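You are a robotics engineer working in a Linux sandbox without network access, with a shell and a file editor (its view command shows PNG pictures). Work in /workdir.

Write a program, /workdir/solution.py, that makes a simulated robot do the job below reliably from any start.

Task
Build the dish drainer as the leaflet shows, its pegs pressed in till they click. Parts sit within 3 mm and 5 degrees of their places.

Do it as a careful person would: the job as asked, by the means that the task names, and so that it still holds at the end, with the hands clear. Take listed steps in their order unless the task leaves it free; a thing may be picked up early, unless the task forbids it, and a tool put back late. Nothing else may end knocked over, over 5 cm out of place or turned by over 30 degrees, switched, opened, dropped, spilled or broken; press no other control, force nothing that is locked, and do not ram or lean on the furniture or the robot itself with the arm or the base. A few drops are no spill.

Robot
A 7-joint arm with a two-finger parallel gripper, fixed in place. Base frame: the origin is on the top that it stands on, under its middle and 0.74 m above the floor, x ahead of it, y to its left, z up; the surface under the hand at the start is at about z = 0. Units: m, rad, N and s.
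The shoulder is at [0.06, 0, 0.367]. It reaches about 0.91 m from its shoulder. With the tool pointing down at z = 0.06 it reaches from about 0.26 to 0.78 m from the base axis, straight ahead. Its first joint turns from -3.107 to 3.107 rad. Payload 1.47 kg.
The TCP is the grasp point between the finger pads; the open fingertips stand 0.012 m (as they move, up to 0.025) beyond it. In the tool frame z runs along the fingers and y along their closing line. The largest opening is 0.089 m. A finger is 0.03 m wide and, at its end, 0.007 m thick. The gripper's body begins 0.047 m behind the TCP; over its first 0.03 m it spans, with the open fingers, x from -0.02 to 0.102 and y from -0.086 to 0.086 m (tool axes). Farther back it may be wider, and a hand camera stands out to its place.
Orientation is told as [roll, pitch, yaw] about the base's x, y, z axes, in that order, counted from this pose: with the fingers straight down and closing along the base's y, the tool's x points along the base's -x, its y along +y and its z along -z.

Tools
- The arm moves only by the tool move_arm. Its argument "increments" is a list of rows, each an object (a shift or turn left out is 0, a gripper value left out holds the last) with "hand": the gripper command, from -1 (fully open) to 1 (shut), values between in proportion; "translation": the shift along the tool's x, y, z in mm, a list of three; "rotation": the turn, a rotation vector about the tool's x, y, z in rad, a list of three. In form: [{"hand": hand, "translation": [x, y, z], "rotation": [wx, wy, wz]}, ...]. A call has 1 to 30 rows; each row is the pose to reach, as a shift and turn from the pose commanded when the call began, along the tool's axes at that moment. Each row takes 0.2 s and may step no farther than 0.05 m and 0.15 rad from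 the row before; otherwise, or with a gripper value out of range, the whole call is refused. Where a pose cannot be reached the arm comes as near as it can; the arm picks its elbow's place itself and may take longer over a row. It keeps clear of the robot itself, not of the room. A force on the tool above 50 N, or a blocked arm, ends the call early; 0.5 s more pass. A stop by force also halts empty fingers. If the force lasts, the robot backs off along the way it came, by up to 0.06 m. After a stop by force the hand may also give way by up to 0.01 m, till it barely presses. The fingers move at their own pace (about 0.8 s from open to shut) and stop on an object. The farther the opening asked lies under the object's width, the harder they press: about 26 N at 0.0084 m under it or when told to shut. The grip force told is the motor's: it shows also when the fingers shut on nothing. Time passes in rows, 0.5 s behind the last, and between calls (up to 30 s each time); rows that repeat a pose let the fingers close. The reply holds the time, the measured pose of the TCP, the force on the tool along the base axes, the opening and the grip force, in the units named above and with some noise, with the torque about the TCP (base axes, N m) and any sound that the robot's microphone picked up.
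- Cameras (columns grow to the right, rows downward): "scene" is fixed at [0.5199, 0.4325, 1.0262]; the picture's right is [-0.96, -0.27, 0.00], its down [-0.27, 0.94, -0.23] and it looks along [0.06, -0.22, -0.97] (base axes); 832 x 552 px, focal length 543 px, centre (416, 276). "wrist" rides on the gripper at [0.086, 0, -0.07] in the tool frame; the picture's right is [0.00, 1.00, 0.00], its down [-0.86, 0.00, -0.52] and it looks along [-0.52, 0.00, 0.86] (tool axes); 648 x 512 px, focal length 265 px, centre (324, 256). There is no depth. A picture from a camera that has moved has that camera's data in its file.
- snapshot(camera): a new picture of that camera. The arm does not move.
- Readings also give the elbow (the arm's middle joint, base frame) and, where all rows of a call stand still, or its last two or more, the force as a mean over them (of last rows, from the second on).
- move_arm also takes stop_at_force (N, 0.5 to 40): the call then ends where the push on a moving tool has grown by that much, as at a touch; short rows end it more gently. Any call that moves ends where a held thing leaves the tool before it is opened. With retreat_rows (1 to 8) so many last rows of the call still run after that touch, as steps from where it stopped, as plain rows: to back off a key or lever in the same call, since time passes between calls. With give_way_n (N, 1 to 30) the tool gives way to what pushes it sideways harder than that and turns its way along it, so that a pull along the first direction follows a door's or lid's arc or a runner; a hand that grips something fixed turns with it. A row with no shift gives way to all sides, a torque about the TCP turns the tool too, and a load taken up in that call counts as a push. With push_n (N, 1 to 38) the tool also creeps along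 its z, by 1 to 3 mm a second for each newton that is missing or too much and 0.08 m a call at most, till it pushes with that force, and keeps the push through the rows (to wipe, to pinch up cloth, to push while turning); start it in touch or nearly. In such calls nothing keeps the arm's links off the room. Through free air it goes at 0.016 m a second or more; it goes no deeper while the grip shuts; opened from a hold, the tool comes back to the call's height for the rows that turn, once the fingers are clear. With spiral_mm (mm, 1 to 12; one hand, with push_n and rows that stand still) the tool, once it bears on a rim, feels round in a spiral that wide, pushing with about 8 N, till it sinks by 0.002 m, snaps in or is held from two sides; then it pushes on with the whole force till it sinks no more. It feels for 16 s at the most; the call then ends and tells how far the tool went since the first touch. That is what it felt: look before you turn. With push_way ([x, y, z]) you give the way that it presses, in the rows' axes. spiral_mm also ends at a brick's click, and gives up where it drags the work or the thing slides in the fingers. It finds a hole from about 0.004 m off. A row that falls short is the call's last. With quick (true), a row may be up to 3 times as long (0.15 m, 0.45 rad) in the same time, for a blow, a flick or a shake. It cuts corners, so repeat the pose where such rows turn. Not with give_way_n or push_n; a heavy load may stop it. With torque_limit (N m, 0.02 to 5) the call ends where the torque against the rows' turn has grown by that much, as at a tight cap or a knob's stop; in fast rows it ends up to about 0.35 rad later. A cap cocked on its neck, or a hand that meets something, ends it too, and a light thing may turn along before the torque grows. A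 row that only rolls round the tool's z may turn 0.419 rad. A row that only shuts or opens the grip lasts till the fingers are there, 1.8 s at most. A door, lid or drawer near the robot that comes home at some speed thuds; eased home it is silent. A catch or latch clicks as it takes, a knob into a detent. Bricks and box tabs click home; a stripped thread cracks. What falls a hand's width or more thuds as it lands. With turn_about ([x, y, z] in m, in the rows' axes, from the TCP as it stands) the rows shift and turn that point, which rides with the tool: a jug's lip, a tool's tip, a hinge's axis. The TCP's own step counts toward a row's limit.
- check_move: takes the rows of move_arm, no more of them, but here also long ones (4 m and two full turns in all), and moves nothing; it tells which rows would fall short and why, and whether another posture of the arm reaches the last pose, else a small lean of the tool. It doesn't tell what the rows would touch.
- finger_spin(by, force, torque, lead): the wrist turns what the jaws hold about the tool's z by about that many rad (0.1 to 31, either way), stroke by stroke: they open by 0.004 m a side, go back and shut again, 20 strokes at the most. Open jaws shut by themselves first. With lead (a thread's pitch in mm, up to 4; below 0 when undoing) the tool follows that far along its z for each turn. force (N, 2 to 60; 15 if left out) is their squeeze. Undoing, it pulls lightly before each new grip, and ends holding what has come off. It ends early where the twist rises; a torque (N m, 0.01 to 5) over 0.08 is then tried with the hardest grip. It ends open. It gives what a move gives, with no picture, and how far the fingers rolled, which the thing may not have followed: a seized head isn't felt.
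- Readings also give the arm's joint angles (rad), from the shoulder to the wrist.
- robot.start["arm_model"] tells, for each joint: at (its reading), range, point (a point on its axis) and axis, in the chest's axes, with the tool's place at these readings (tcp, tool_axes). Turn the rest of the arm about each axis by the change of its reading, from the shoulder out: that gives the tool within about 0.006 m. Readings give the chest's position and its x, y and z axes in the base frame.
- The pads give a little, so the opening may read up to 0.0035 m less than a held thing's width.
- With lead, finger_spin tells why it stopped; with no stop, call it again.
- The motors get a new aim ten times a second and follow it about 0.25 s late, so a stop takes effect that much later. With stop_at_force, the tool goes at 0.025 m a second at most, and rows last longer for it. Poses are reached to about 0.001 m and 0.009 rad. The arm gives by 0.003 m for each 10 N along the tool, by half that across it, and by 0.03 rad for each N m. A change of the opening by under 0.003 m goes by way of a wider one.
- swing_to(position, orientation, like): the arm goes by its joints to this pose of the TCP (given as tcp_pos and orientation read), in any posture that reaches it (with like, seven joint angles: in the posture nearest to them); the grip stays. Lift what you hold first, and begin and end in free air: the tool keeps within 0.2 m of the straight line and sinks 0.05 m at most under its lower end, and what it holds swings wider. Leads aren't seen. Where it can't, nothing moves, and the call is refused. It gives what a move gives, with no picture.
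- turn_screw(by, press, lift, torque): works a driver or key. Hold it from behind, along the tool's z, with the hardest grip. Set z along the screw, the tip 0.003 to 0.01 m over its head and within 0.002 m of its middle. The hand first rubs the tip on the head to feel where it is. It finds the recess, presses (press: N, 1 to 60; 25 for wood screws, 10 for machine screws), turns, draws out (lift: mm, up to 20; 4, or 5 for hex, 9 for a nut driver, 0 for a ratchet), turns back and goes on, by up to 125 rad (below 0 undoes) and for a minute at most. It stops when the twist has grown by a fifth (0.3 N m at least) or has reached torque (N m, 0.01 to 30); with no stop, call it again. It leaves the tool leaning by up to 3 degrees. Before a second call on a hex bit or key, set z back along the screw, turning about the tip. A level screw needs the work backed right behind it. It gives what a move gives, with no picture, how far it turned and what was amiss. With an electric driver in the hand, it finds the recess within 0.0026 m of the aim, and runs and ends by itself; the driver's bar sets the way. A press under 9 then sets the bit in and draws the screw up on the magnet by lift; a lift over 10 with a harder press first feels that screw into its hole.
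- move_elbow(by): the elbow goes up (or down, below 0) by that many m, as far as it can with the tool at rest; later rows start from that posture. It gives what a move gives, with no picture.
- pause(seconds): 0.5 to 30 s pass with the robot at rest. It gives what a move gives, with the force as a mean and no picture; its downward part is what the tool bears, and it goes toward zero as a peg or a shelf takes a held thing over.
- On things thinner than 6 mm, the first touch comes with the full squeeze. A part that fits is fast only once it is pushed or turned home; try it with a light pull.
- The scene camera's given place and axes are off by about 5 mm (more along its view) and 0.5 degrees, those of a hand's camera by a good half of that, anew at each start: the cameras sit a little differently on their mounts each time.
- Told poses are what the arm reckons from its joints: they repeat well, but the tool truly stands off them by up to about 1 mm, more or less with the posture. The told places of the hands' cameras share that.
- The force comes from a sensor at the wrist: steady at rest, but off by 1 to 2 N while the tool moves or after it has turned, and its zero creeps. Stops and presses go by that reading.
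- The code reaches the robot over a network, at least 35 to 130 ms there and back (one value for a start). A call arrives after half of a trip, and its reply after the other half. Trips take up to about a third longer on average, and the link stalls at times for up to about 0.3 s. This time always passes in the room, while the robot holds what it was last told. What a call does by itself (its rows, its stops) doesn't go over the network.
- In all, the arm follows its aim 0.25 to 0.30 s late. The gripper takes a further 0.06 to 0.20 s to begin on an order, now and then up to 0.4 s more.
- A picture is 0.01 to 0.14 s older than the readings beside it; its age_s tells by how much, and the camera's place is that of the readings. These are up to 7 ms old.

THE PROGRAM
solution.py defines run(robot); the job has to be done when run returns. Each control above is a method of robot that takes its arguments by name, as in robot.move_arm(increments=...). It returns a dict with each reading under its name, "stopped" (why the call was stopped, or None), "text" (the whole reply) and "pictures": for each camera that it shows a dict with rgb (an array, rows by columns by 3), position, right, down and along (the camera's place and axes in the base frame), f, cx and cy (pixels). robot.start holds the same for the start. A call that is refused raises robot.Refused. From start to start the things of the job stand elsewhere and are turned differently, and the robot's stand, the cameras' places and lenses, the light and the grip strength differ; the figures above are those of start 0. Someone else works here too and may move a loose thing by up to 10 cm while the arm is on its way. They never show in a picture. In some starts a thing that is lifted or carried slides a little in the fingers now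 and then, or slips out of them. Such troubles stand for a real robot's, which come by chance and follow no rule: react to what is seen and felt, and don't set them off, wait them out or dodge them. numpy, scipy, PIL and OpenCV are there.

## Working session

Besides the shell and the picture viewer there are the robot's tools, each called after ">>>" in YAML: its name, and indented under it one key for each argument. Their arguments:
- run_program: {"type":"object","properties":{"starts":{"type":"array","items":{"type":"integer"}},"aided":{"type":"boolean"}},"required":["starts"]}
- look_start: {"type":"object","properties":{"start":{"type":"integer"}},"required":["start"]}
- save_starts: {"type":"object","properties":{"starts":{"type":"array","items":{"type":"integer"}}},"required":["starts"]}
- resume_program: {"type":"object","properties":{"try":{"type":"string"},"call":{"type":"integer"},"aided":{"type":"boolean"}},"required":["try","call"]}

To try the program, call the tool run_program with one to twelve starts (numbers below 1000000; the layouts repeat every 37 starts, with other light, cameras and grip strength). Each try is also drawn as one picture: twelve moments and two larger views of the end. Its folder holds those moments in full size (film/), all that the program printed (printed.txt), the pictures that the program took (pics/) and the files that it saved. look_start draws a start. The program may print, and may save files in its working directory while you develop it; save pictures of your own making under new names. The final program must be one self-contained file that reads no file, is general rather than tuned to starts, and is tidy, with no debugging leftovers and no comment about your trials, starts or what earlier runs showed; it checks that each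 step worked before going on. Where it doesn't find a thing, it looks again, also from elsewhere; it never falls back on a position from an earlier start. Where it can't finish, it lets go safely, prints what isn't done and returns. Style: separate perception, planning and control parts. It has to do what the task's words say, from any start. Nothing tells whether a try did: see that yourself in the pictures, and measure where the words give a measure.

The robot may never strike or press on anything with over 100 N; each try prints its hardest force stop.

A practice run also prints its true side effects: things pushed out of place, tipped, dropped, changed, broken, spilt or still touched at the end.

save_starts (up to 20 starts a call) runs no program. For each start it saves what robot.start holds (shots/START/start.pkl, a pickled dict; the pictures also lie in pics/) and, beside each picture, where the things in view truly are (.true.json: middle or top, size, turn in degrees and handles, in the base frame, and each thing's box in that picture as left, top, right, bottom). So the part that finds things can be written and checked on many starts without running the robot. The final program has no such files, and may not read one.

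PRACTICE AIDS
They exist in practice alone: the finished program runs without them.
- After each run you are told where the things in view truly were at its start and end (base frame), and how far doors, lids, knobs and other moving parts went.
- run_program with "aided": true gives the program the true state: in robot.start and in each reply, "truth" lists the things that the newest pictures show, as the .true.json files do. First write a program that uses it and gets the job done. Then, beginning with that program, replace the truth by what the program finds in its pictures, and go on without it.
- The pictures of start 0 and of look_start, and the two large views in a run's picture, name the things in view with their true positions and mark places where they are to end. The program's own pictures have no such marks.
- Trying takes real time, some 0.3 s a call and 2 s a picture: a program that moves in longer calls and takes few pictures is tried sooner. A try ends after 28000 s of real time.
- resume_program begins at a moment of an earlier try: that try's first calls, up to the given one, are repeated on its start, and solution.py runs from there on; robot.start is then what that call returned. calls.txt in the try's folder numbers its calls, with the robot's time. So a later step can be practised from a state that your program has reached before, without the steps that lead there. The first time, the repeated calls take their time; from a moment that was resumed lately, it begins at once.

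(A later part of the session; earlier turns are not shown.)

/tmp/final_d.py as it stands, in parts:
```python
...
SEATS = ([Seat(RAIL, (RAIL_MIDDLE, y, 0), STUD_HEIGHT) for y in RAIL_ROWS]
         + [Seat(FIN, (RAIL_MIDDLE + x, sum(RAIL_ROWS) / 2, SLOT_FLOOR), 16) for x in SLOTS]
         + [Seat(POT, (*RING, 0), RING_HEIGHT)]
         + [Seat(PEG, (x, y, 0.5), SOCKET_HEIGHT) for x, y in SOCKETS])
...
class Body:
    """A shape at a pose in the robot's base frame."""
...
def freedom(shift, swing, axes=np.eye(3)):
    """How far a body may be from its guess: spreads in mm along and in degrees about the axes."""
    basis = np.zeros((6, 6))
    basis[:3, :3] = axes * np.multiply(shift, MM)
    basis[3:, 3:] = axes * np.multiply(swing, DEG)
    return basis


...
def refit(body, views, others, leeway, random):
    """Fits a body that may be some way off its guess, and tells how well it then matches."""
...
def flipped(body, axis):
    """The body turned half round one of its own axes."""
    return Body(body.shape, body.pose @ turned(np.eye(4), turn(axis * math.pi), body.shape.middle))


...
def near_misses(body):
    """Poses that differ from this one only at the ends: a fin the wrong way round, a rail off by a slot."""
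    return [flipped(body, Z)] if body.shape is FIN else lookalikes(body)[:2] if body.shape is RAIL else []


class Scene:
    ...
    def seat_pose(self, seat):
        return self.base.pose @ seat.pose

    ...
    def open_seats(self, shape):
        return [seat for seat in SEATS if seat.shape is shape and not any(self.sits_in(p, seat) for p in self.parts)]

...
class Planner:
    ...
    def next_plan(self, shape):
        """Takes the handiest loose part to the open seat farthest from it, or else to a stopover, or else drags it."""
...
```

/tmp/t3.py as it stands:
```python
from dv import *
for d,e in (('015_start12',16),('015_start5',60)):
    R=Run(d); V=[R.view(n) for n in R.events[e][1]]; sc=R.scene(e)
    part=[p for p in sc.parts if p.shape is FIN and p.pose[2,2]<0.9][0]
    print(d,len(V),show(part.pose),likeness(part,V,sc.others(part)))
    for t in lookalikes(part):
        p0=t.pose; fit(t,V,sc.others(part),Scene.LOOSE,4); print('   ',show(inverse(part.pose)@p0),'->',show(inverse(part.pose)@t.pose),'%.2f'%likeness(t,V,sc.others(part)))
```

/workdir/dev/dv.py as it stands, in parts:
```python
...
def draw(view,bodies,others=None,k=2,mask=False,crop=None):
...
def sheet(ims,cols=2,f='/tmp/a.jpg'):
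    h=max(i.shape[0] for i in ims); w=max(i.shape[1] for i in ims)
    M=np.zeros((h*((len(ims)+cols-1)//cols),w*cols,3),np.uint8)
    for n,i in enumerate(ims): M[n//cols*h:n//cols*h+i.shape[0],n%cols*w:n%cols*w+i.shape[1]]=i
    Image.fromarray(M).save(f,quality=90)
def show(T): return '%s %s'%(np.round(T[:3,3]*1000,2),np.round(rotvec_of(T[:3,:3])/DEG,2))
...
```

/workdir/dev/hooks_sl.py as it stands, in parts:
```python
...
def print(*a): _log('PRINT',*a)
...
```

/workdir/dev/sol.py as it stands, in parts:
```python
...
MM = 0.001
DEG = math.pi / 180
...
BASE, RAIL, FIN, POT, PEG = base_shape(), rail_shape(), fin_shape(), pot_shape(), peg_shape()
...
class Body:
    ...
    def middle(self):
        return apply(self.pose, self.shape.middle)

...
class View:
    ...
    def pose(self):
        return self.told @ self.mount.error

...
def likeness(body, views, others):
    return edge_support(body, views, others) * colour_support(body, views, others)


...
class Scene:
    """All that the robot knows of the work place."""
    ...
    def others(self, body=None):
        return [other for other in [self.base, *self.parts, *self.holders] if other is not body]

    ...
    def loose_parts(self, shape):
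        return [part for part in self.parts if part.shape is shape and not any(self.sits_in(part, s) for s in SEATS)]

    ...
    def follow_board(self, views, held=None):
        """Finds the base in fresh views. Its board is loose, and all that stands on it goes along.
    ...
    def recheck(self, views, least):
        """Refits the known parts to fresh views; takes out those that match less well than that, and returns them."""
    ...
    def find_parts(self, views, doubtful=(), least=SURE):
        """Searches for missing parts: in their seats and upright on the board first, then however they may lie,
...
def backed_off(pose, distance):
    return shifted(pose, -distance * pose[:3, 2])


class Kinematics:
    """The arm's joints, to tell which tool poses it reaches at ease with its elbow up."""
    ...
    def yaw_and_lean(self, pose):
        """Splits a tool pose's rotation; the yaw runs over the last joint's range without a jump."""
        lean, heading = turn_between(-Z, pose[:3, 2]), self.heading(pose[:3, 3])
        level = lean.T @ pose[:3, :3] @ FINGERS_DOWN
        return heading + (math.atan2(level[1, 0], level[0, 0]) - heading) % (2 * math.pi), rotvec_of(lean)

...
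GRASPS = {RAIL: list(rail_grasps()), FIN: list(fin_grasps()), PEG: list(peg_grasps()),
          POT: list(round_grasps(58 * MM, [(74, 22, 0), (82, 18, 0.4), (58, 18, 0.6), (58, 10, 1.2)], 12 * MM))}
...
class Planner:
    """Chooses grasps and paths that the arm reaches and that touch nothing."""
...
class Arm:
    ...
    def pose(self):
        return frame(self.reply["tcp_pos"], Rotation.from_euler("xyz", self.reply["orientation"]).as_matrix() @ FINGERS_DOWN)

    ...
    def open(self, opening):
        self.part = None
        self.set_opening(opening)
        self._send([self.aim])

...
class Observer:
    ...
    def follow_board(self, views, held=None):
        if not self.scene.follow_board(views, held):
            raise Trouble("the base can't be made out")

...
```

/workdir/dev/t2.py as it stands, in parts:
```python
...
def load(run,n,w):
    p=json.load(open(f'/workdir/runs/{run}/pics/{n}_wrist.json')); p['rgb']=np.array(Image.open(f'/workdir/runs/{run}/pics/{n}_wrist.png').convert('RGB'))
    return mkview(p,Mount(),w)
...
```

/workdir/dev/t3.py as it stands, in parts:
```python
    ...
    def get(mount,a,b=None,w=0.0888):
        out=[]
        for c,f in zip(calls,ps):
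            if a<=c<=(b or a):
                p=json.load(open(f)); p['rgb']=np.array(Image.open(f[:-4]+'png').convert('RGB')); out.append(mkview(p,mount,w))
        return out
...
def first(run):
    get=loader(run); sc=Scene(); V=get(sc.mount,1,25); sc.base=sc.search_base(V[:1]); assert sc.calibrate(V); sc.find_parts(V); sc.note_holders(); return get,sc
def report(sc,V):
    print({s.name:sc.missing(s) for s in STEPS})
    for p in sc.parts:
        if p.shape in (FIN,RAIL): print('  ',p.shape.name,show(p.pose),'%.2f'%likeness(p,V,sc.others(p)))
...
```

View /workdir/runs/050_start4022/film.png

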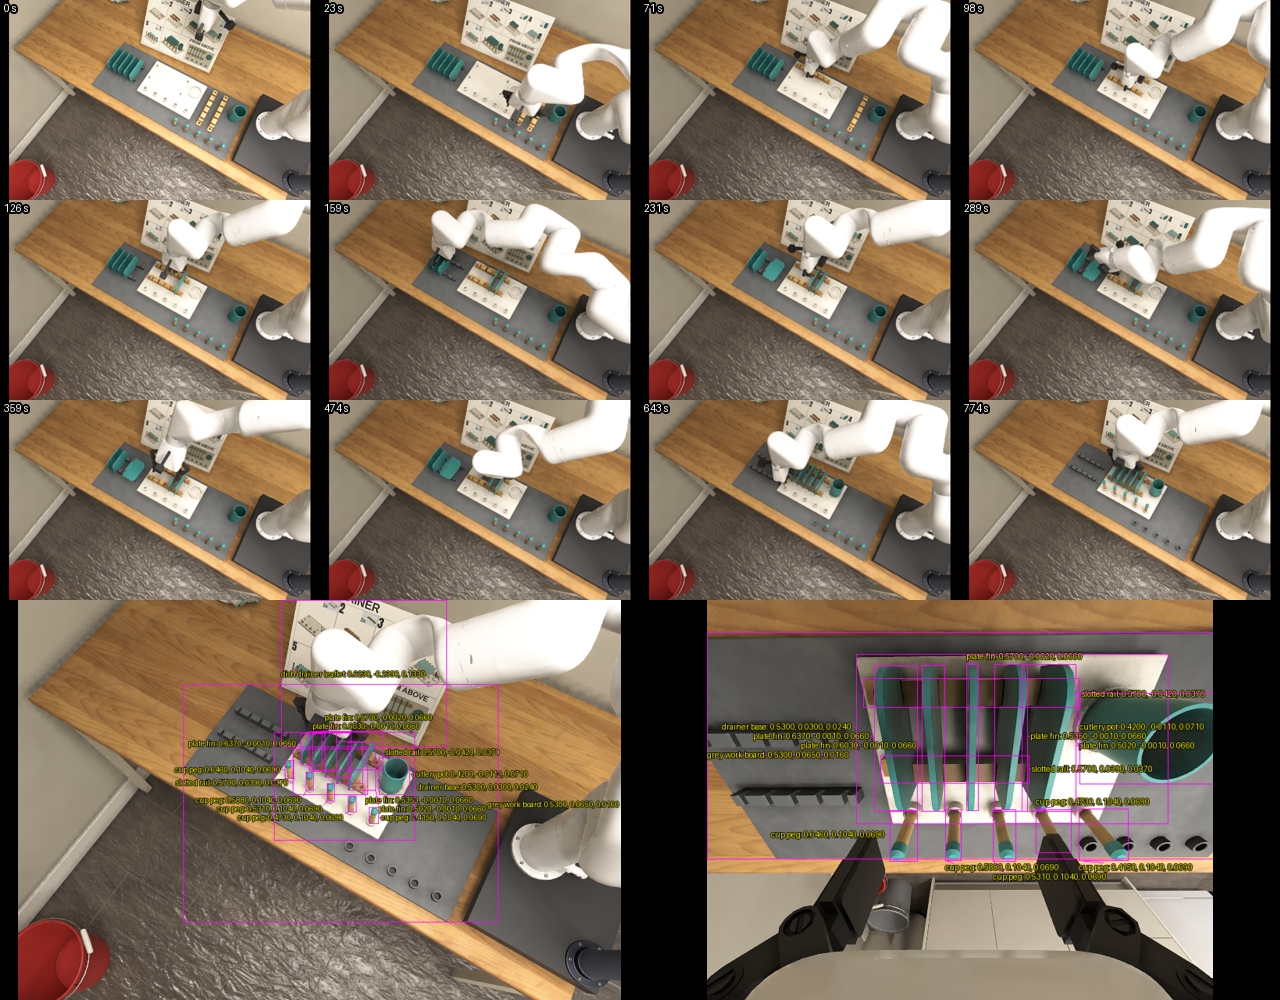

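```bash
cd /workdir/dev; cat > t20.py <<'EOF'
from t3 import *
run='050_start4022'; get,sc=first(run)
K=Kinematics(pickle.load(open('/workdir/shots/0/start.pkl','rb'))); P=Planner(K,sc); ims=[]
for a,b,hov in ((113,132,[136]),(144,163,[167]),(175,194,[198,202,206]),(210,229,[233,237,241]),(249,268,[272]),(280,300,[304])):
    V=get(sc.mount,a,b); sc.follow_board(V); sc.find_parts(V,sc.recheck(V,Scene.CLEAR))
    f=min(sc.loose_parts(FIN),key=lambda p:p.middle[0]); print(a,'fin mid',(f.middle*1000).round(1),'normal',f.pose[:3,0].round(2),'top',f.pose[:3,2].round(2),'%.2f'%likeness(f,V,sc.others(f)))
    for c in hov:
        v=get(sc.mount,c,w=0.05)[0]; y,l=K.yaw_and_lean(v.tool)
        g=min(GRASPS[FIN],key=lambda g:np.abs(backed_off(f.pose@g.entry,g.depth+Planner.HOVER)-v.tool).max())
        print('    hover',c,(v.tool[:3,3]*1000).round(0),'yaw %.0f lean %.0f'%(y/DEG,np.linalg.norm(l)/DEG),'grasp w %.0f cant %.0f depth %.0f cost %.1f open %.0f'%(g.width/MM,g.cant/DEG,g.depth/MM,g.cost,g.opening/MM))
    ims+=[cv2.resize(draw(V[1],[f],sc.others(),k=1),None,fx=.6,fy=.6),cv2.resize(v.raw,None,fx=.6,fy=.6)]
sheet(ims,4)
run='050_start4019'; get,sc=first(run)
L=[l.split() for l in open(f'/workdir/runs/{run}/calls.txt')]; S=[int(l[0]) for l in L if l[3]=='snapshot']; print(S)
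EOF
./py t20.py
```

```text
113 fin mid [752.3  42.1  34.4] normal [-0.01  0.    1.  ] top [-1.    0.03 -0.01] 0.82
    hover 136 [691.  74.  71.] yaw 268 lean 42 grasp w 6 cant 48 depth 15 cost 15.6 open 37
144 fin mid [752.4  41.9  34.5] normal [-0.01  0.    1.  ] top [-1.    0.03 -0.01] 0.81
    hover 167 [690.  74.  71.] yaw 88 lean 42 grasp w 6 cant -48 depth 15 cost 15.6 open 37
175 fin mid [752.4  42.   34.6] normal [-0.01 -0.    1.  ] top [-1.    0.04 -0.01] 0.87
    hover 198 [696.  20.  75.] yaw 113 lean 36 grasp w 6 cant -54 depth 15 cost 16.3 open 42
    hover 202 [710. 128.  67.] yaw 203 lean 48 grasp w 6 cant 42 depth 15 cost 13.4 open 33
    hover 206 [696.  21.  75.] yaw 113 lean 36 grasp w 6 cant -54 depth 24 cost 14.8 open 54
210 fin mid [752.1  41.9  33.7] normal [0.01 0.   1.  ] top [-1.    0.04  0.01] 0.76
    hover 233 [696.  20.  75.] yaw 113 lean 36 grasp w 6 cant -54 depth 15 cost 16.3 open 42
    hover 237 [712. 128.  68.] yaw 203 lean 48 grasp w 6 cant 42 depth 15 cost 12.2 open 33
    hover 241 [696.  21.  76.] yaw 113 lean 36 grasp w 6 cant -54 depth 24 cost 14.8 open 54
249 fin mid [762.   44.   33.9] normal [-0.01 -0.    1.  ] top [-1.   -0.03 -0.01] 0.84
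    hover 272 [711.  48.  76.] yaw 247 lean 32 grasp w 6 cant 58 depth 15 cost 19.7 open 46
280 fin mid [773.2  42.3  34.6] normal [-0.01  0.    1.  ] top [-1.   -0.   -0.01] 0.88
    hover 304 [713.  52.  72.] yaw 245 lean 43 grasp w 6 cant 48 depth 15 cost 14.3 open 37
[3, 6, 9, 11, 14, 16, 18, 21, 24, 28, 34, 41, 45, 51, 59, 62, 68, 77, 82, 88, 95, 100, 111, 123, 127, 134, 141, 146, 151, 154, 156, 159, 161, 163, 166, 169, 173, 180, 189, 193, 199, 203, 209, 213, 219, 228, 232, 238, 248, 252, 258, 268, 272, 278, 288, 292, 298, 308, 311, 313, 315]
```

View /tmp/a.jpg

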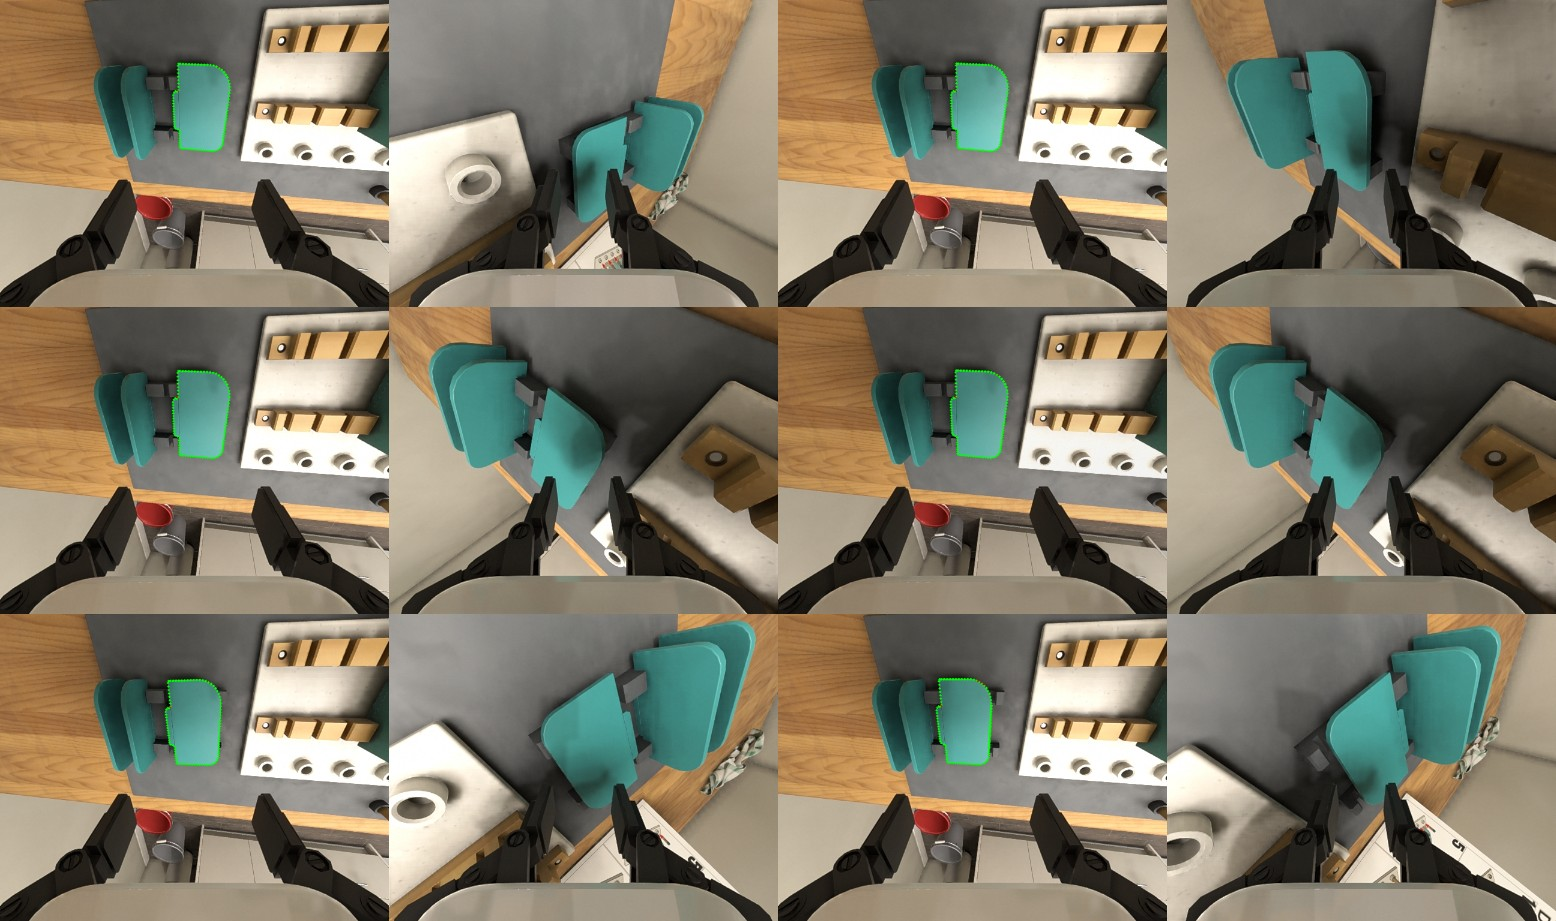

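```bash
cd /workdir/dev; cat > t21.py <<'EOF'
from t3 import *
run='050_start4019'; get,sc=first(run); V0=get(sc.mount,1,25); report(sc,V0)
pre=max([p for p in sc.parts if p.shape is FIN],key=lambda p:p.middle[0]); pre=Body(FIN,pre.pose)
V=get(sc.mount,150,169); sc.follow_board(V); sc.find_parts(V,sc.recheck(V,Scene.CLEAR)); report(sc,V)
ims=[]
for c in (146,173):
    v=get(sc.mount,c,w=0.03); b=Body(FIN,pre.pose); kn=[o for o in sc.others() if np.linalg.norm(o.middle-pre.middle)>0.02 or o.shape is not FIN]
    s=refit(b,v,kn,freedom((2, 2, 0.7), (0.7, 0.7, 1.5)),np.random.default_rng(0)); print(c,'%.2f'%s,show(b.pose),[round(float(likeness(x,v,kn)),2) for x in near_misses(b)])
    ims+=[draw(v[0],[b],kn,k=1)]
sheet(ims+[V0[2].raw,V[1].raw],2)
EOF
./py t21.py; cmp ../solution.py /tmp/final_d.py && echo same
```

```text
{'rail': 0, 'fin': 0, 'pot': 0, 'peg': 0}
   fin [733.42  44.84  16.87] [0.03 0.01 0.1 ] 0.77
   fin [801.63  44.66  17.43] [-0.42 -0.46 -0.15] 0.82
   fin [835.63  44.59  15.55] [-0.49 -0.02 -0.08] 0.87
   fin [767.29  44.8   16.66] [-0.18  0.   -0.1 ] 0.75
   fin [869.93  45.49  15.15] [  0.07   0.14 179.68] 0.71
   rail [271.29  29.79   7.56] [ 0.08  0.28 90.02] 0.75
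   rail [329.37  29.86   7.64] [ 0.16  0.28 90.04] 0.74
{'rail': 0, 'fin': 0, 'pot': 0, 'peg': 0}
   fin [870.14  44.97  15.94] [-0.32 -0.21 -0.07] 0.83
   fin [534.87  -0.56  35.25] [0.41 0.24 0.07] 0.82
   fin [501.15  -0.93  35.09] [0.14 0.07 0.04] 0.68
   fin [603.24  -1.09  34.94] [-0.06 -0.19  0.01] 0.68
   fin [569.35  -1.56  35.07] [ 0.13 -0.13  0.06] 0.69
   rail [569.06 -41.37  23.26] [ 0.04  0.38 -0.02] 0.73
   rail [569.06  38.47  23.65] [ 0.08  0.27 -0.01] 0.72
146 0.57 [870.51  46.47  14.99] [  0.49   0.93 179.06] [0.54]
173 0.52 [870.36  45.61  15.55] [  -0.23    0.24 -179.92] [0.66]
same
```

>>> run_program:
  starts: [4024,4025,4026,4027,4028,4029,4030,4031]
  aided: false

```text
start 4024: the program ran to its end; ended at 408 s after 280 calls; force stops 0; side effects: none; picture: runs/051_start4024/film.png
truly, at the start (base frame, m): slotted rail middle [0.33, 0.08, 0.022], turned -90.0 degrees; slotted rail middle [0.274, -0.036, 0.022], turned 84.0 degrees; plate fin middle [0.87, 0.095, 0.048], turned -180.0 degrees; plate fin middle [0.836, 0.095, 0.048], turned -180.0 degrees; plate fin middle [0.802, 0.095, 0.048], turned -180.0 degrees; plate fin middle [0.768, 0.095, 0.048], turned -180.0 degrees; plate fin middle [0.734, 0.095, 0.048], turned -180.0 degrees; cutlery pot middle [0.266, 0.165, 0.056], turned -25.0 degrees; cup peg middle [0.43, 0.232, 0.054], turned -180.0 degrees; cup peg middle [0.372, 0.232, 0.054], turned -180.0 degrees; cup peg middle [0.314, 0.232, 0.054], turned -180.0 degrees; cup peg middle [0.256, 0.232, 0.054], turned -180.0 degrees; cup peg middle [0.198, 0.232, 0.054], turned -180.0 degrees; dish drainer leaflet middle [0.578, -0.204, 0.133], turned -170.0 degrees; drainer base middle [0.53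, 0.08, 0.024], turned -180.0 degrees; grey work board middle [0.53, 0.115, 0.016], turned -180.0 degrees
truly, at the end (base frame, m): slotted rail middle [0.57, 0.008, 0.037], turned -180.0 degrees; slotted rail middle [0.57, 0.089, 0.037], turned 0.0 degrees; plate fin middle [0.638, 0.049, 0.066], turned -180.0 degrees; plate fin middle [0.604, 0.049, 0.066], turned -180.0 degrees; plate fin middle [0.57, 0.049, 0.066], turned -180.0 degrees; plate fin middle [0.536, 0.049, 0.066], turned -180.0 degrees; plate fin middle [0.502, 0.049, 0.066], turned -180.0 degrees; cutlery pot middle [0.421, 0.04, 0.071], turned -69.0 degrees; cup peg middle [0.646, 0.154, 0.069], turned 165.0 degrees; cup peg middle [0.588, 0.154, 0.069], turned 164.0 degrees; cup peg middle [0.531, 0.154, 0.069], turned 151.0 degrees; cup peg middle [0.473, 0.154, 0.069], turned 150.0 degrees; cup peg middle [0.415, 0.154, 0.069], turned 152.0 degrees; drainer base middle [0.53, 0.08, 0.024], turned -180.0 degrees; grey work board middle [0.53, 0.115, 0.016], turned -180.0 degrees; dish drainer leaflet middle [0.578, -0.204, 0.133], turned -170.0 degrees
The drainer is built.

start 4025: the program ran to its end; ended at 420 s after 278 calls; force stops 0; side effects: none; picture: runs/051_start4025/film.png
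truly, at the start (base frame, m): slotted rail middle [0.33, 0.03, 0.022], turned -90.0 degrees; slotted rail middle [0.272, 0.03, 0.022], turned -90.0 degrees; plate fin middle [0.87, 0.045, 0.048], turned -180.0 degrees; plate fin middle [0.836, 0.045, 0.048], turned -180.0 degrees; plate fin middle [0.802, 0.045, 0.048], turned -180.0 degrees; plate fin middle [0.768, 0.045, 0.048], turned -180.0 degrees; plate fin middle [0.734, 0.045, 0.048], turned -180.0 degrees; cutlery pot middle [0.198, 0.005, 0.056], turned -180.0 degrees; cup peg middle [0.43, 0.182, 0.054], turned -180.0 degrees; cup peg middle [0.372, 0.182, 0.054], turned -180.0 degrees; cup peg middle [0.314, 0.182, 0.054], turned -180.0 degrees; cup peg middle [0.256, 0.182, 0.054], turned -180.0 degrees; cup peg middle [0.198, 0.182, 0.054], turned -180.0 degrees; drainer base middle [0.53, 0.03, 0.024], turned -180.0 degrees; grey work board middle [0.53, 0.065, 0.016], turned -180.0 degrees
truly, at the end (base frame, m): slotted rail middle [0.571, -0.042, 0.037], turned -180.0 degrees; slotted rail middle [0.571, 0.039, 0.037], turned 0.0 degrees; plate fin middle [0.639, -0.001, 0.066], turned -180.0 degrees; plate fin middle [0.605, -0.001, 0.066], turned -180.0 degrees; plate fin middle [0.571, -0.001, 0.066], turned -180.0 degrees; plate fin middle [0.537, -0.001, 0.066], turned -180.0 degrees; plate fin middle [0.503, -0.001, 0.066], turned -180.0 degrees; cutlery pot middle [0.42, -0.009, 0.071], turned 130.0 degrees; cup peg middle [0.647, 0.104, 0.07], turned 165.0 degrees; cup peg middle [0.589, 0.104, 0.069], turned 164.0 degrees; cup peg middle [0.53, 0.104, 0.069], turned 164.0 degrees; cup peg middle [0.473, 0.104, 0.069], turned 150.0 degrees; cup peg middle [0.415, 0.104, 0.069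], turned 137.0 degrees; drainer base middle [0.53, 0.03, 0.024], turned 180.0 degrees; grey work board middle [0.53, 0.065, 0.016], turned -180.0 degrees; dish drainer leaflet middle [0.643, -0.283, 0.133], turned 173.0 degrees
The drainer is built.

start 4026: the program ran to its end; ended at 418 s after 284 calls; force stops 0; side effects: none; picture: runs/051_start4026/film.png
truly, at the start (base frame, m): slotted rail middle [0.33, 0.03, 0.022], turned -90.0 degrees; slotted rail middle [0.272, 0.03, 0.022], turned -90.0 degrees; plate fin middle [0.87, 0.045, 0.048], turned -180.0 degrees; plate fin middle [0.836, 0.045, 0.048], turned -180.0 degrees; plate fin middle [0.802, 0.045, 0.048], turned -180.0 degrees; plate fin middle [0.768, 0.045, 0.048], turned -180.0 degrees; plate fin middle [0.734, 0.045, 0.048], turned -180.0 degrees; cutlery pot middle [0.198, 0.005, 0.056], turned -180.0 degrees; cup peg middle [0.43, 0.182, 0.054], turned -180.0 degrees; cup peg middle [0.372, 0.182, 0.054], turned -180.0 degrees; cup peg middle [0.314, 0.182, 0.054], turned -180.0 degrees; cup peg middle [0.256, 0.182, 0.054], turned -180.0 degrees; cup peg middle [0.198, 0.182, 0.054], turned -180.0 degrees
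truly, at the end (base frame, m): slotted rail middle [0.57, -0.041, 0.037], turned -180.0 degrees; slotted rail middle [0.57, 0.039, 0.037], turned 0.0 degrees; plate fin middle [0.638, -0.001, 0.066], turned -180.0 degrees; plate fin middle [0.604, -0.001, 0.066], turned -180.0 degrees; plate fin middle [0.57, -0.001, 0.066], turned -180.0 degrees; plate fin middle [0.536, -0.001, 0.066], turned -180.0 degrees; plate fin middle [0.502, -0.001, 0.066], turned -180.0 degrees; cutlery pot middle [0.42, -0.01, 0.071], turned 135.0 degrees; cup peg middle [0.647, 0.104, 0.069], turned 162.0 degrees; cup peg middle [0.59, 0.104, 0.069], turned 162.0 degrees; cup peg middle [0.53, 0.104, 0.069], turned 164.0 degrees; cup peg middle [0.473, 0.104, 0.069], turned 150.0 degrees; cup peg middle [0.414, 0.104, 0.069], turned 136.0 degrees; drainer base middle [0.53, 0.03, 0.024], turned 180.0 degrees; grey work board middle [0.53, 0.065, 0.016], turned -180.0 degrees; dish drainer leaflet middle [0.473, -0.217, 0.133], turned -179.0 degrees
The drainer is built.

start 4027: the program ran to its end; ended at 424 s after 283 calls; force stops 0; side effects: none; picture: runs/051_start4027/film.png
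truly, at the start (base frame, m): slotted rail middle [0.33, 0.03, 0.022], turned -90.0 degrees; slotted rail middle [0.272, 0.03, 0.022], turned -90.0 degrees; plate fin middle [0.87, 0.045, 0.048], turned -180.0 degrees; plate fin middle [0.836, 0.045, 0.048], turned -180.0 degrees; plate fin middle [0.802, 0.045, 0.048], turned -180.0 degrees; plate fin middle [0.768, 0.045, 0.048], turned -180.0 degrees; plate fin middle [0.734, 0.045, 0.048], turned -180.0 degrees; cutlery pot middle [0.198, 0.005, 0.056], turned -180.0 degrees; cup peg middle [0.43, 0.182, 0.054], turned -180.0 degrees; cup peg middle [0.372, 0.182, 0.054], turned -180.0 degrees; cup peg middle [0.314, 0.182, 0.054], turned -180.0 degrees; cup peg middle [0.256, 0.182, 0.054], turned -180.0 degrees; cup peg middle [0.198, 0.182, 0.054], turned -180.0 degrees; drainer base middle [0.53, 0.03, 0.024], turned -180.0 degrees; grey work board middle [0.53, 0.065, 0.016], turned -180.0 degrees; dish drainer leaflet middle [0.604, -0.21, 0.133], turned 179.0 degrees
truly, at the end (base frame, m): slotted rail middle [0.57, -0.042, 0.037], turned -180.0 degrees; slotted rail middle [0.57, 0.039, 0.037], turned 0.0 degrees; plate fin middle [0.638, -0.001, 0.066], turned -180.0 degrees; plate fin middle [0.604, -0.001, 0.066], turned -180.0 degrees; plate fin middle [0.57, -0.001, 0.066], turned -180.0 degrees; plate fin middle [0.536, -0.001, 0.066], turned 180.0 degrees; plate fin middle [0.502, -0.001, 0.066], turned 180.0 degrees; cutlery pot middle [0.421, -0.01, 0.071], turned 135.0 degrees; cup peg middle [0.646, 0.104, 0.069], turned 163.0 degrees; cup peg middle [0.589, 0.104, 0.069], turned 164.0 degrees; cup peg middle [0.53, 0.104, 0.069], turned 164.0 degrees; cup peg middle [0.473, 0.104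, 0.069], turned 151.0 degrees; cup peg middle [0.415, 0.104, 0.069], turned 136.0 degrees; drainer base middle [0.53, 0.03, 0.024], turned 180.0 degrees; grey work board middle [0.53, 0.065, 0.016], turned 180.0 degrees; dish drainer leaflet middle [0.604, -0.21, 0.133], turned 179.0 degrees
The drainer is built.

start 4028: the program ran to its end; ended at 468 s after 316 calls; force stops 0; side effects: none; picture: runs/051_start4028/film.png
truly, at the start (base frame, m): slotted rail middle [0.33, 0.03, 0.022], turned -90.0 degrees; slotted rail middle [0.272, 0.03, 0.022], turned -90.0 degrees; plate fin middle [0.87, 0.045, 0.048], turned -180.0 degrees; plate fin middle [0.836, 0.045, 0.048], turned -180.0 degrees; plate fin middle [0.802, 0.045, 0.048], turned -180.0 degrees; plate fin middle [0.768, 0.045, 0.048], turned -180.0 degrees; plate fin middle [0.734, 0.045, 0.048], turned -180.0 degrees; cutlery pot middle [0.198, 0.005, 0.056], turned -180.0 degrees; cup peg middle [0.43, 0.182, 0.054], turned -180.0 degrees; cup peg middle [0.372, 0.182, 0.054], turned -180.0 degrees; cup peg middle [0.314, 0.182, 0.054], turned -180.0 degrees; cup peg middle [0.256, 0.182, 0.054], turned -180.0 degrees; cup peg middle [0.198, 0.182, 0.054], turned -180.0 degrees; dish drainer leaflet middle [0.557, -0.235, 0.133], turned -179.0 degrees; drainer base middle [0.53, 0.03, 0.024], turned -180.0 degrees; grey work board middle [0.53, 0.065, 0.016], turned -180.0 degrees
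truly, at the end (base frame, m): slotted rail middle [0.571, -0.042, 0.037], turned -180.0 degrees; slotted rail middle [0.571, 0.039, 0.037], turned -180.0 degrees; plate fin middle [0.639, -0.001, 0.066], turned -180.0 degrees; plate fin middle [0.605, -0.001, 0.066], turned -180.0 degrees; plate fin middle [0.571, -0.001, 0.066], turned -180.0 degrees; plate fin middle [0.537, -0.001, 0.066], turned -180.0 degrees; plate fin middle [0.503, -0.001, 0.066], turned -180.0 degrees; cutlery pot middle [0.421, -0.011, 0.071], turned 135.0 degrees; cup peg middle [0.647, 0.104, 0.069], turned 163.0 degrees; cup peg middle [0.589, 0.104, 0.069], turned 164.0 degrees; cup peg middle [0.531, 0.104, 0.069], turned 165.0 degrees; cup peg middle [0.474, 0.104, 0.069], turned 163.0 degrees; cup peg middle [0.415, 0.104, 0.069], turned 137.0 degrees; drainer base middle [0.531, 0.03, 0.024], turned -180.0 degrees; grey work board middle [0.531, 0.065, 0.016], turned -180.0 degrees; dish drainer leaflet middle [0.557, -0.235, 0.133], turned -179.0 degrees
Looking again: the rail slipped out of the fingers.
The drainer is built.

start 4029: the program ran to its end; ended at 417 s after 291 calls; force stops 0; side effects: none; picture: runs/051_start4029/film.png
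truly, at the start (base frame, m): slotted rail middle [0.33, 0.03, 0.022], turned -90.0 degrees; slotted rail middle [0.272, 0.03, 0.022], turned -90.0 degrees; plate fin middle [0.87, 0.045, 0.048], turned -180.0 degrees; plate fin middle [0.836, 0.045, 0.048], turned -180.0 degrees; plate fin middle [0.802, 0.045, 0.048], turned -180.0 degrees; plate fin middle [0.768, 0.045, 0.048], turned -180.0 degrees; plate fin middle [0.734, 0.045, 0.048], turned -180.0 degrees; cutlery pot middle [0.198, 0.005, 0.056], turned -180.0 degrees; cup peg middle [0.43, 0.182, 0.054], turned -180.0 degrees; cup peg middle [0.372, 0.182, 0.054], turned -180.0 degrees; cup peg middle [0.314, 0.182, 0.054], turned -180.0 degrees; cup peg middle [0.256, 0.182, 0.054], turned -180.0 degrees; cup peg middle [0.198, 0.182, 0.054], turned -180.0 degrees
truly, at the end (base frame, m): slotted rail middle [0.57, -0.042, 0.037], turned -180.0 degrees; slotted rail middle [0.57, 0.039, 0.037], turned 0.0 degrees; plate fin middle [0.638, -0.001, 0.066], turned -180.0 degrees; plate fin middle [0.604, -0.002, 0.066], turned -180.0 degrees; plate fin middle [0.57, -0.001, 0.066], turned -180.0 degrees; plate fin middle [0.536, -0.001, 0.066], turned -180.0 degrees; plate fin middle [0.502, -0.001, 0.066], turned -180.0 degrees; cutlery pot middle [0.421, -0.01, 0.071], turned 135.0 degrees; cup peg middle [0.646, 0.104, 0.07], turned 165.0 degrees; cup peg middle [0.589, 0.104, 0.069], turned 165.0 degrees; cup peg middle [0.53, 0.104, 0.069], turned 164.0 degrees; cup peg middle [0.473, 0.104, 0.069], turned 150.0 degrees; cup peg middle [0.414, 0.104, 0.069], turned 137.0 degrees; drainer base middle [0.53, 0.03, 0.024], turned -180.0 degrees; grey work board middle [0.53, 0.065, 0.016], turned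 -180.0 degrees; dish drainer leaflet middle [0.614, -0.252, 0.133], turned -175.0 degrees
The drainer is built.

start 4030: the program ran to its end; ended at 426 s after 278 calls; force stops 0; side effects: none; picture: runs/051_start4030/film.png
truly, at the start (base frame, m): slotted rail middle [0.33, 0.13, 0.022], turned -90.0 degrees; slotted rail middle [0.272, 0.13, 0.022], turned -90.0 degrees; plate fin middle [0.87, 0.145, 0.048], turned -180.0 degrees; plate fin middle [0.836, 0.145, 0.048], turned -180.0 degrees; plate fin middle [0.802, 0.145, 0.048], turned -180.0 degrees; plate fin middle [0.768, 0.145, 0.048], turned -180.0 degrees; plate fin middle [0.734, 0.145, 0.048], turned -180.0 degrees; cutlery pot middle [0.198, 0.105, 0.056], turned -180.0 degrees; cup peg middle [0.43, 0.282, 0.054], turned -180.0 degrees; cup peg middle [0.372, 0.282, 0.054], turned -180.0 degrees; cup peg middle [0.314, 0.282, 0.054], turned -180.0 degrees; cup peg middle [0.256, 0.282, 0.054], turned -180.0 degrees; cup peg middle [0.198, 0.282, 0.054], turned -180.0 degrees
truly, at the end (base frame, m): slotted rail middle [0.57, 0.058, 0.037], turned -180.0 degrees; slotted rail middle [0.57, 0.139, 0.037], turned 0.0 degrees; plate fin middle [0.638, 0.099, 0.066], turned -180.0 degrees; plate fin middle [0.604, 0.099, 0.066], turned -180.0 degrees; plate fin middle [0.57, 0.099, 0.066], turned -180.0 degrees; plate fin middle [0.536, 0.099, 0.066], turned -180.0 degrees; plate fin middle [0.502, 0.099, 0.066], turned -180.0 degrees; cutlery pot middle [0.422, 0.09, 0.071], turned -180.0 degrees; cup peg middle [0.647, 0.204, 0.069], turned 164.0 degrees; cup peg middle [0.589, 0.204, 0.069], turned 150.0 degrees; cup peg middle [0.531, 0.204, 0.069],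 turned 165.0 degrees; cup peg middle [0.473, 0.204, 0.069], turned 152.0 degrees; cup peg middle [0.415, 0.205, 0.069], turned 152.0 degrees; drainer base middle [0.53, 0.13, 0.024], turned -180.0 degrees; grey work board middle [0.53, 0.165, 0.016], turned -180.0 degrees; dish drainer leaflet middle [0.649, -0.17, 0.133], turned 177.0 degrees
The drainer is built.

start 4031: the program ran to its end; ended at 459 s after 318 calls; force stops 0; side effects: none; picture: runs/051_start4031/film.png
truly, at the start (base frame, m): slotted rail middle [0.33, 0.03, 0.022], turned -90.0 degrees; slotted rail middle [0.272, 0.03, 0.022], turned -90.0 degrees; plate fin middle [0.87, 0.045, 0.048], turned -180.0 degrees; plate fin middle [0.836, 0.045, 0.048], turned -180.0 degrees; plate fin middle [0.802, 0.045, 0.048], turned -180.0 degrees; plate fin middle [0.768, 0.045, 0.048], turned -180.0 degrees; plate fin middle [0.734, 0.045, 0.048], turned -180.0 degrees; cutlery pot middle [0.198, 0.005, 0.056], turned -180.0 degrees; cup peg middle [0.43, 0.182, 0.054], turned -180.0 degrees; cup peg middle [0.372, 0.182, 0.054], turned -180.0 degrees; cup peg middle [0.314, 0.182, 0.054], turned -180.0 degrees; cup peg middle [0.256, 0.182, 0.054], turned -180.0 degrees; cup peg middle [0.198, 0.182, 0.054], turned -180.0 degrees; grey work board middle [0.53, 0.065, 0.016], turned -180.0 degrees; drainer base middle [0.53, 0.03, 0.024], turned -180.0 degrees
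truly, at the end (base frame, m): slotted rail middle [0.568, -0.042, 0.037], turned 180.0 degrees; slotted rail middle [0.568, 0.038, 0.037], turned 0.0 degrees; plate fin middle [0.636, -0.001, 0.066], turned 180.0 degrees; plate fin middle [0.602, -0.001, 0.066], turned 180.0 degrees; plate fin middle [0.568, -0.001, 0.066], turned 180.0 degrees; plate fin middle [0.534, -0.001, 0.066], turned 180.0 degrees; plate fin middle [0.5, -0.001, 0.066], turned 180.0 degrees; cutlery pot middle [0.419, -0.01, 0.071], turned 135.0 degrees; cup peg middle [0.645, 0.104, 0.07], turned 164.0 degrees; cup peg middle [0.588, 0.104, 0.069], turned 163.0 degrees; cup peg middle [0.53, 0.104, 0.069], turned 162.0 degrees; cup peg middle [0.471, 0.104, 0.069], turned 151.0 degrees; cup peg middle [0.413, 0.104, 0.069], turned 136.0 degrees; drainer base middle [0.529, 0.03, 0.024], turned 180.0 degrees; grey work board middle [0.529, 0.065, 0.016], turned 180.0 degrees; dish drainer leaflet middle [0.523, -0.223, 0.133], turned 178.0 degrees
Looking again: the fin is stuck.
The drainer is built.
```

```bash
cd /workdir/dev; cat > t22.py <<'EOF'
from t3 import *
K=Kinematics(pickle.load(open('/workdir/shots/0/start.pkl','rb')))
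ok=n=0
for run in ('050_start4019','051_start4024','051_start4025','051_start4030'):
    get,sc=first(run); N=len(open(f'/workdir/runs/{run}/calls.txt').readlines()); V=get(sc.mount,N-5,N)
    for k in range(5):
        sc.parts=[Body(s.shape,sc.seat_pose(s)) for s in SEATS]
        sc.parts[2+k]=flipped(sc.parts[2+k],Z)
        if k in (0,2,4) and run.endswith('4019'):
            p=Planner(K,sc).next_plan(FIN); print('  plan for reversed fin',k,'->',type(p).__name__,p.seat in SEATS)
        sc.recheck(V,Scene.LIKELY); n+=1; ok+=not sc.open_seats(FIN)
print('wrong belief about a fin corrected by the last inspection:',ok,'of',n)
ims=[]
for run in ('051_start4028','051_start4031'):
    L=[l.split() for l in open(f'/workdir/runs/{run}/calls.txt')]; S=[int(l[0]) for l in L if l[3]=='snapshot']
    k=min(range(10,len(S)-12),key=lambda i:S[i+7]-S[i]); get,sc=first(run); b0=sc.base.middle
    V=get(sc.mount,S[k],S[k+7]); sc.follow_board(V); sc.find_parts(V,sc.recheck(V,Scene.CLEAR)); print(run,S[k:k+8],'base shift',((sc.base.middle-b0)*1000).round(1)); report(sc,V)
    ims+=[V[1].raw,V[4].raw]
sheet([cv2.resize(i,None,fx=.75,fy=.75) for i in ims],2)
EOF
./py t22.py; cd ..; cmp solution.py /tmp/final_d.py && cmp solution.py runs/051_start4031/solution.py && echo same
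```

```text
  plan for reversed fin 0 -> Plan True
  plan for reversed fin 2 -> Plan True
  plan for reversed fin 4 -> Plan True
wrong belief about a fin corrected by the last inspection: 20 of 20
051_start4028 [56, 59, 61, 64, 66, 68, 71, 74] base shift [-0.  -0.1  0.1]
{'rail': 0, 'fin': 0, 'pot': 0, 'peg': 0}
   fin [733.71  45.16  17.23] [ 0.13 -0.22  0.29] 0.75
   fin [801.78  45.21  17.08] [-0.13 -0.41  0.07] 0.79
   fin [835.49  45.03  16.98] [-0.36 -0.02 -0.06] 0.79
   fin [869.6   45.27  16.55] [-0.36 -0.07 -0.06] 0.83
   fin [767.67  45.13  17.35] [ 0.04 -0.3   0.05] 0.78
   rail [286.18  27.5    7.89] [ 0.25  0.32 95.06] 0.65
   rail [570.18 -41.49  23.17] [-0.48 -0.24  0.08] 0.68
051_start4031 [155, 158, 160, 163, 165, 167, 170, 173] base shift [-1.4 -0.3 -0.2]
{'rail': 0, 'fin': 0, 'pot': 0, 'peg': 0}
   fin [868.6   44.59  15.99] [-0.08 -0.12 -0.15] 0.77
   fin [534.28  -0.98  34.24] [-0.03 -0.81 -0.29] 0.78
   fin [601.13  -1.43  34.32] [-0.02 -0.16  0.03] 0.67
   fin [567.23  -1.09  34.22] [ 0.22 -0.25 -0.11] 0.66
   fin [499.24  -1.03  33.97] [ 0.14  0.16 -0.2 ] 0.64
   rail [567.37 -41.59  21.85] [ 0.35 -0.14 -0.1 ] 0.68
   rail [567.46  38.47  21.88] [ 0.52 -0.08 -0.16] 0.64
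same
```

View /tmp/a.jpg

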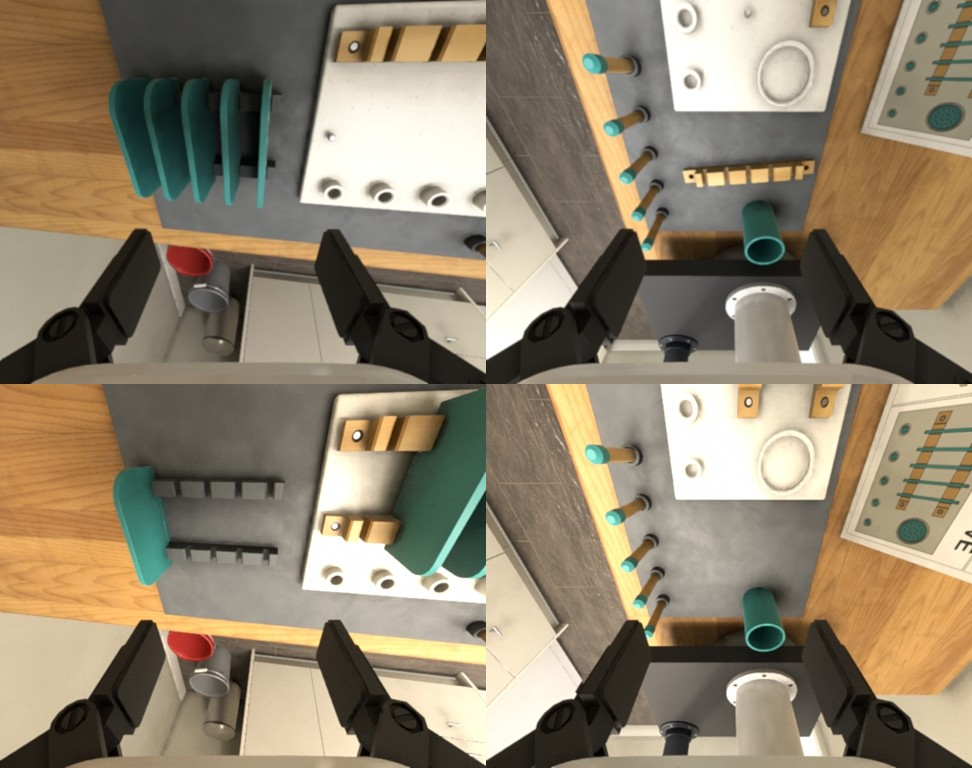

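View /workdir/runs/051_start4031/film.png

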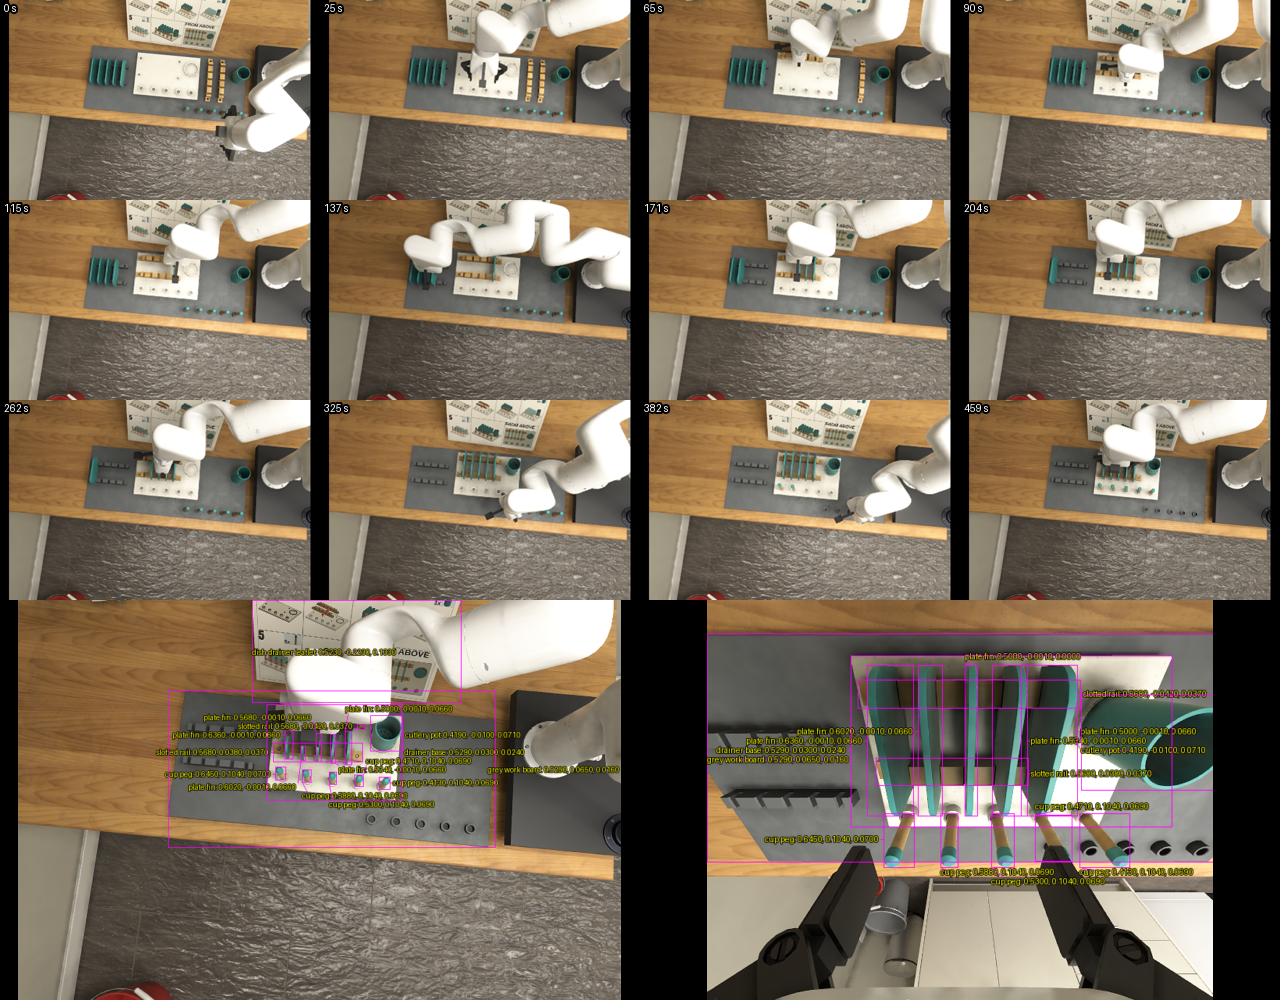

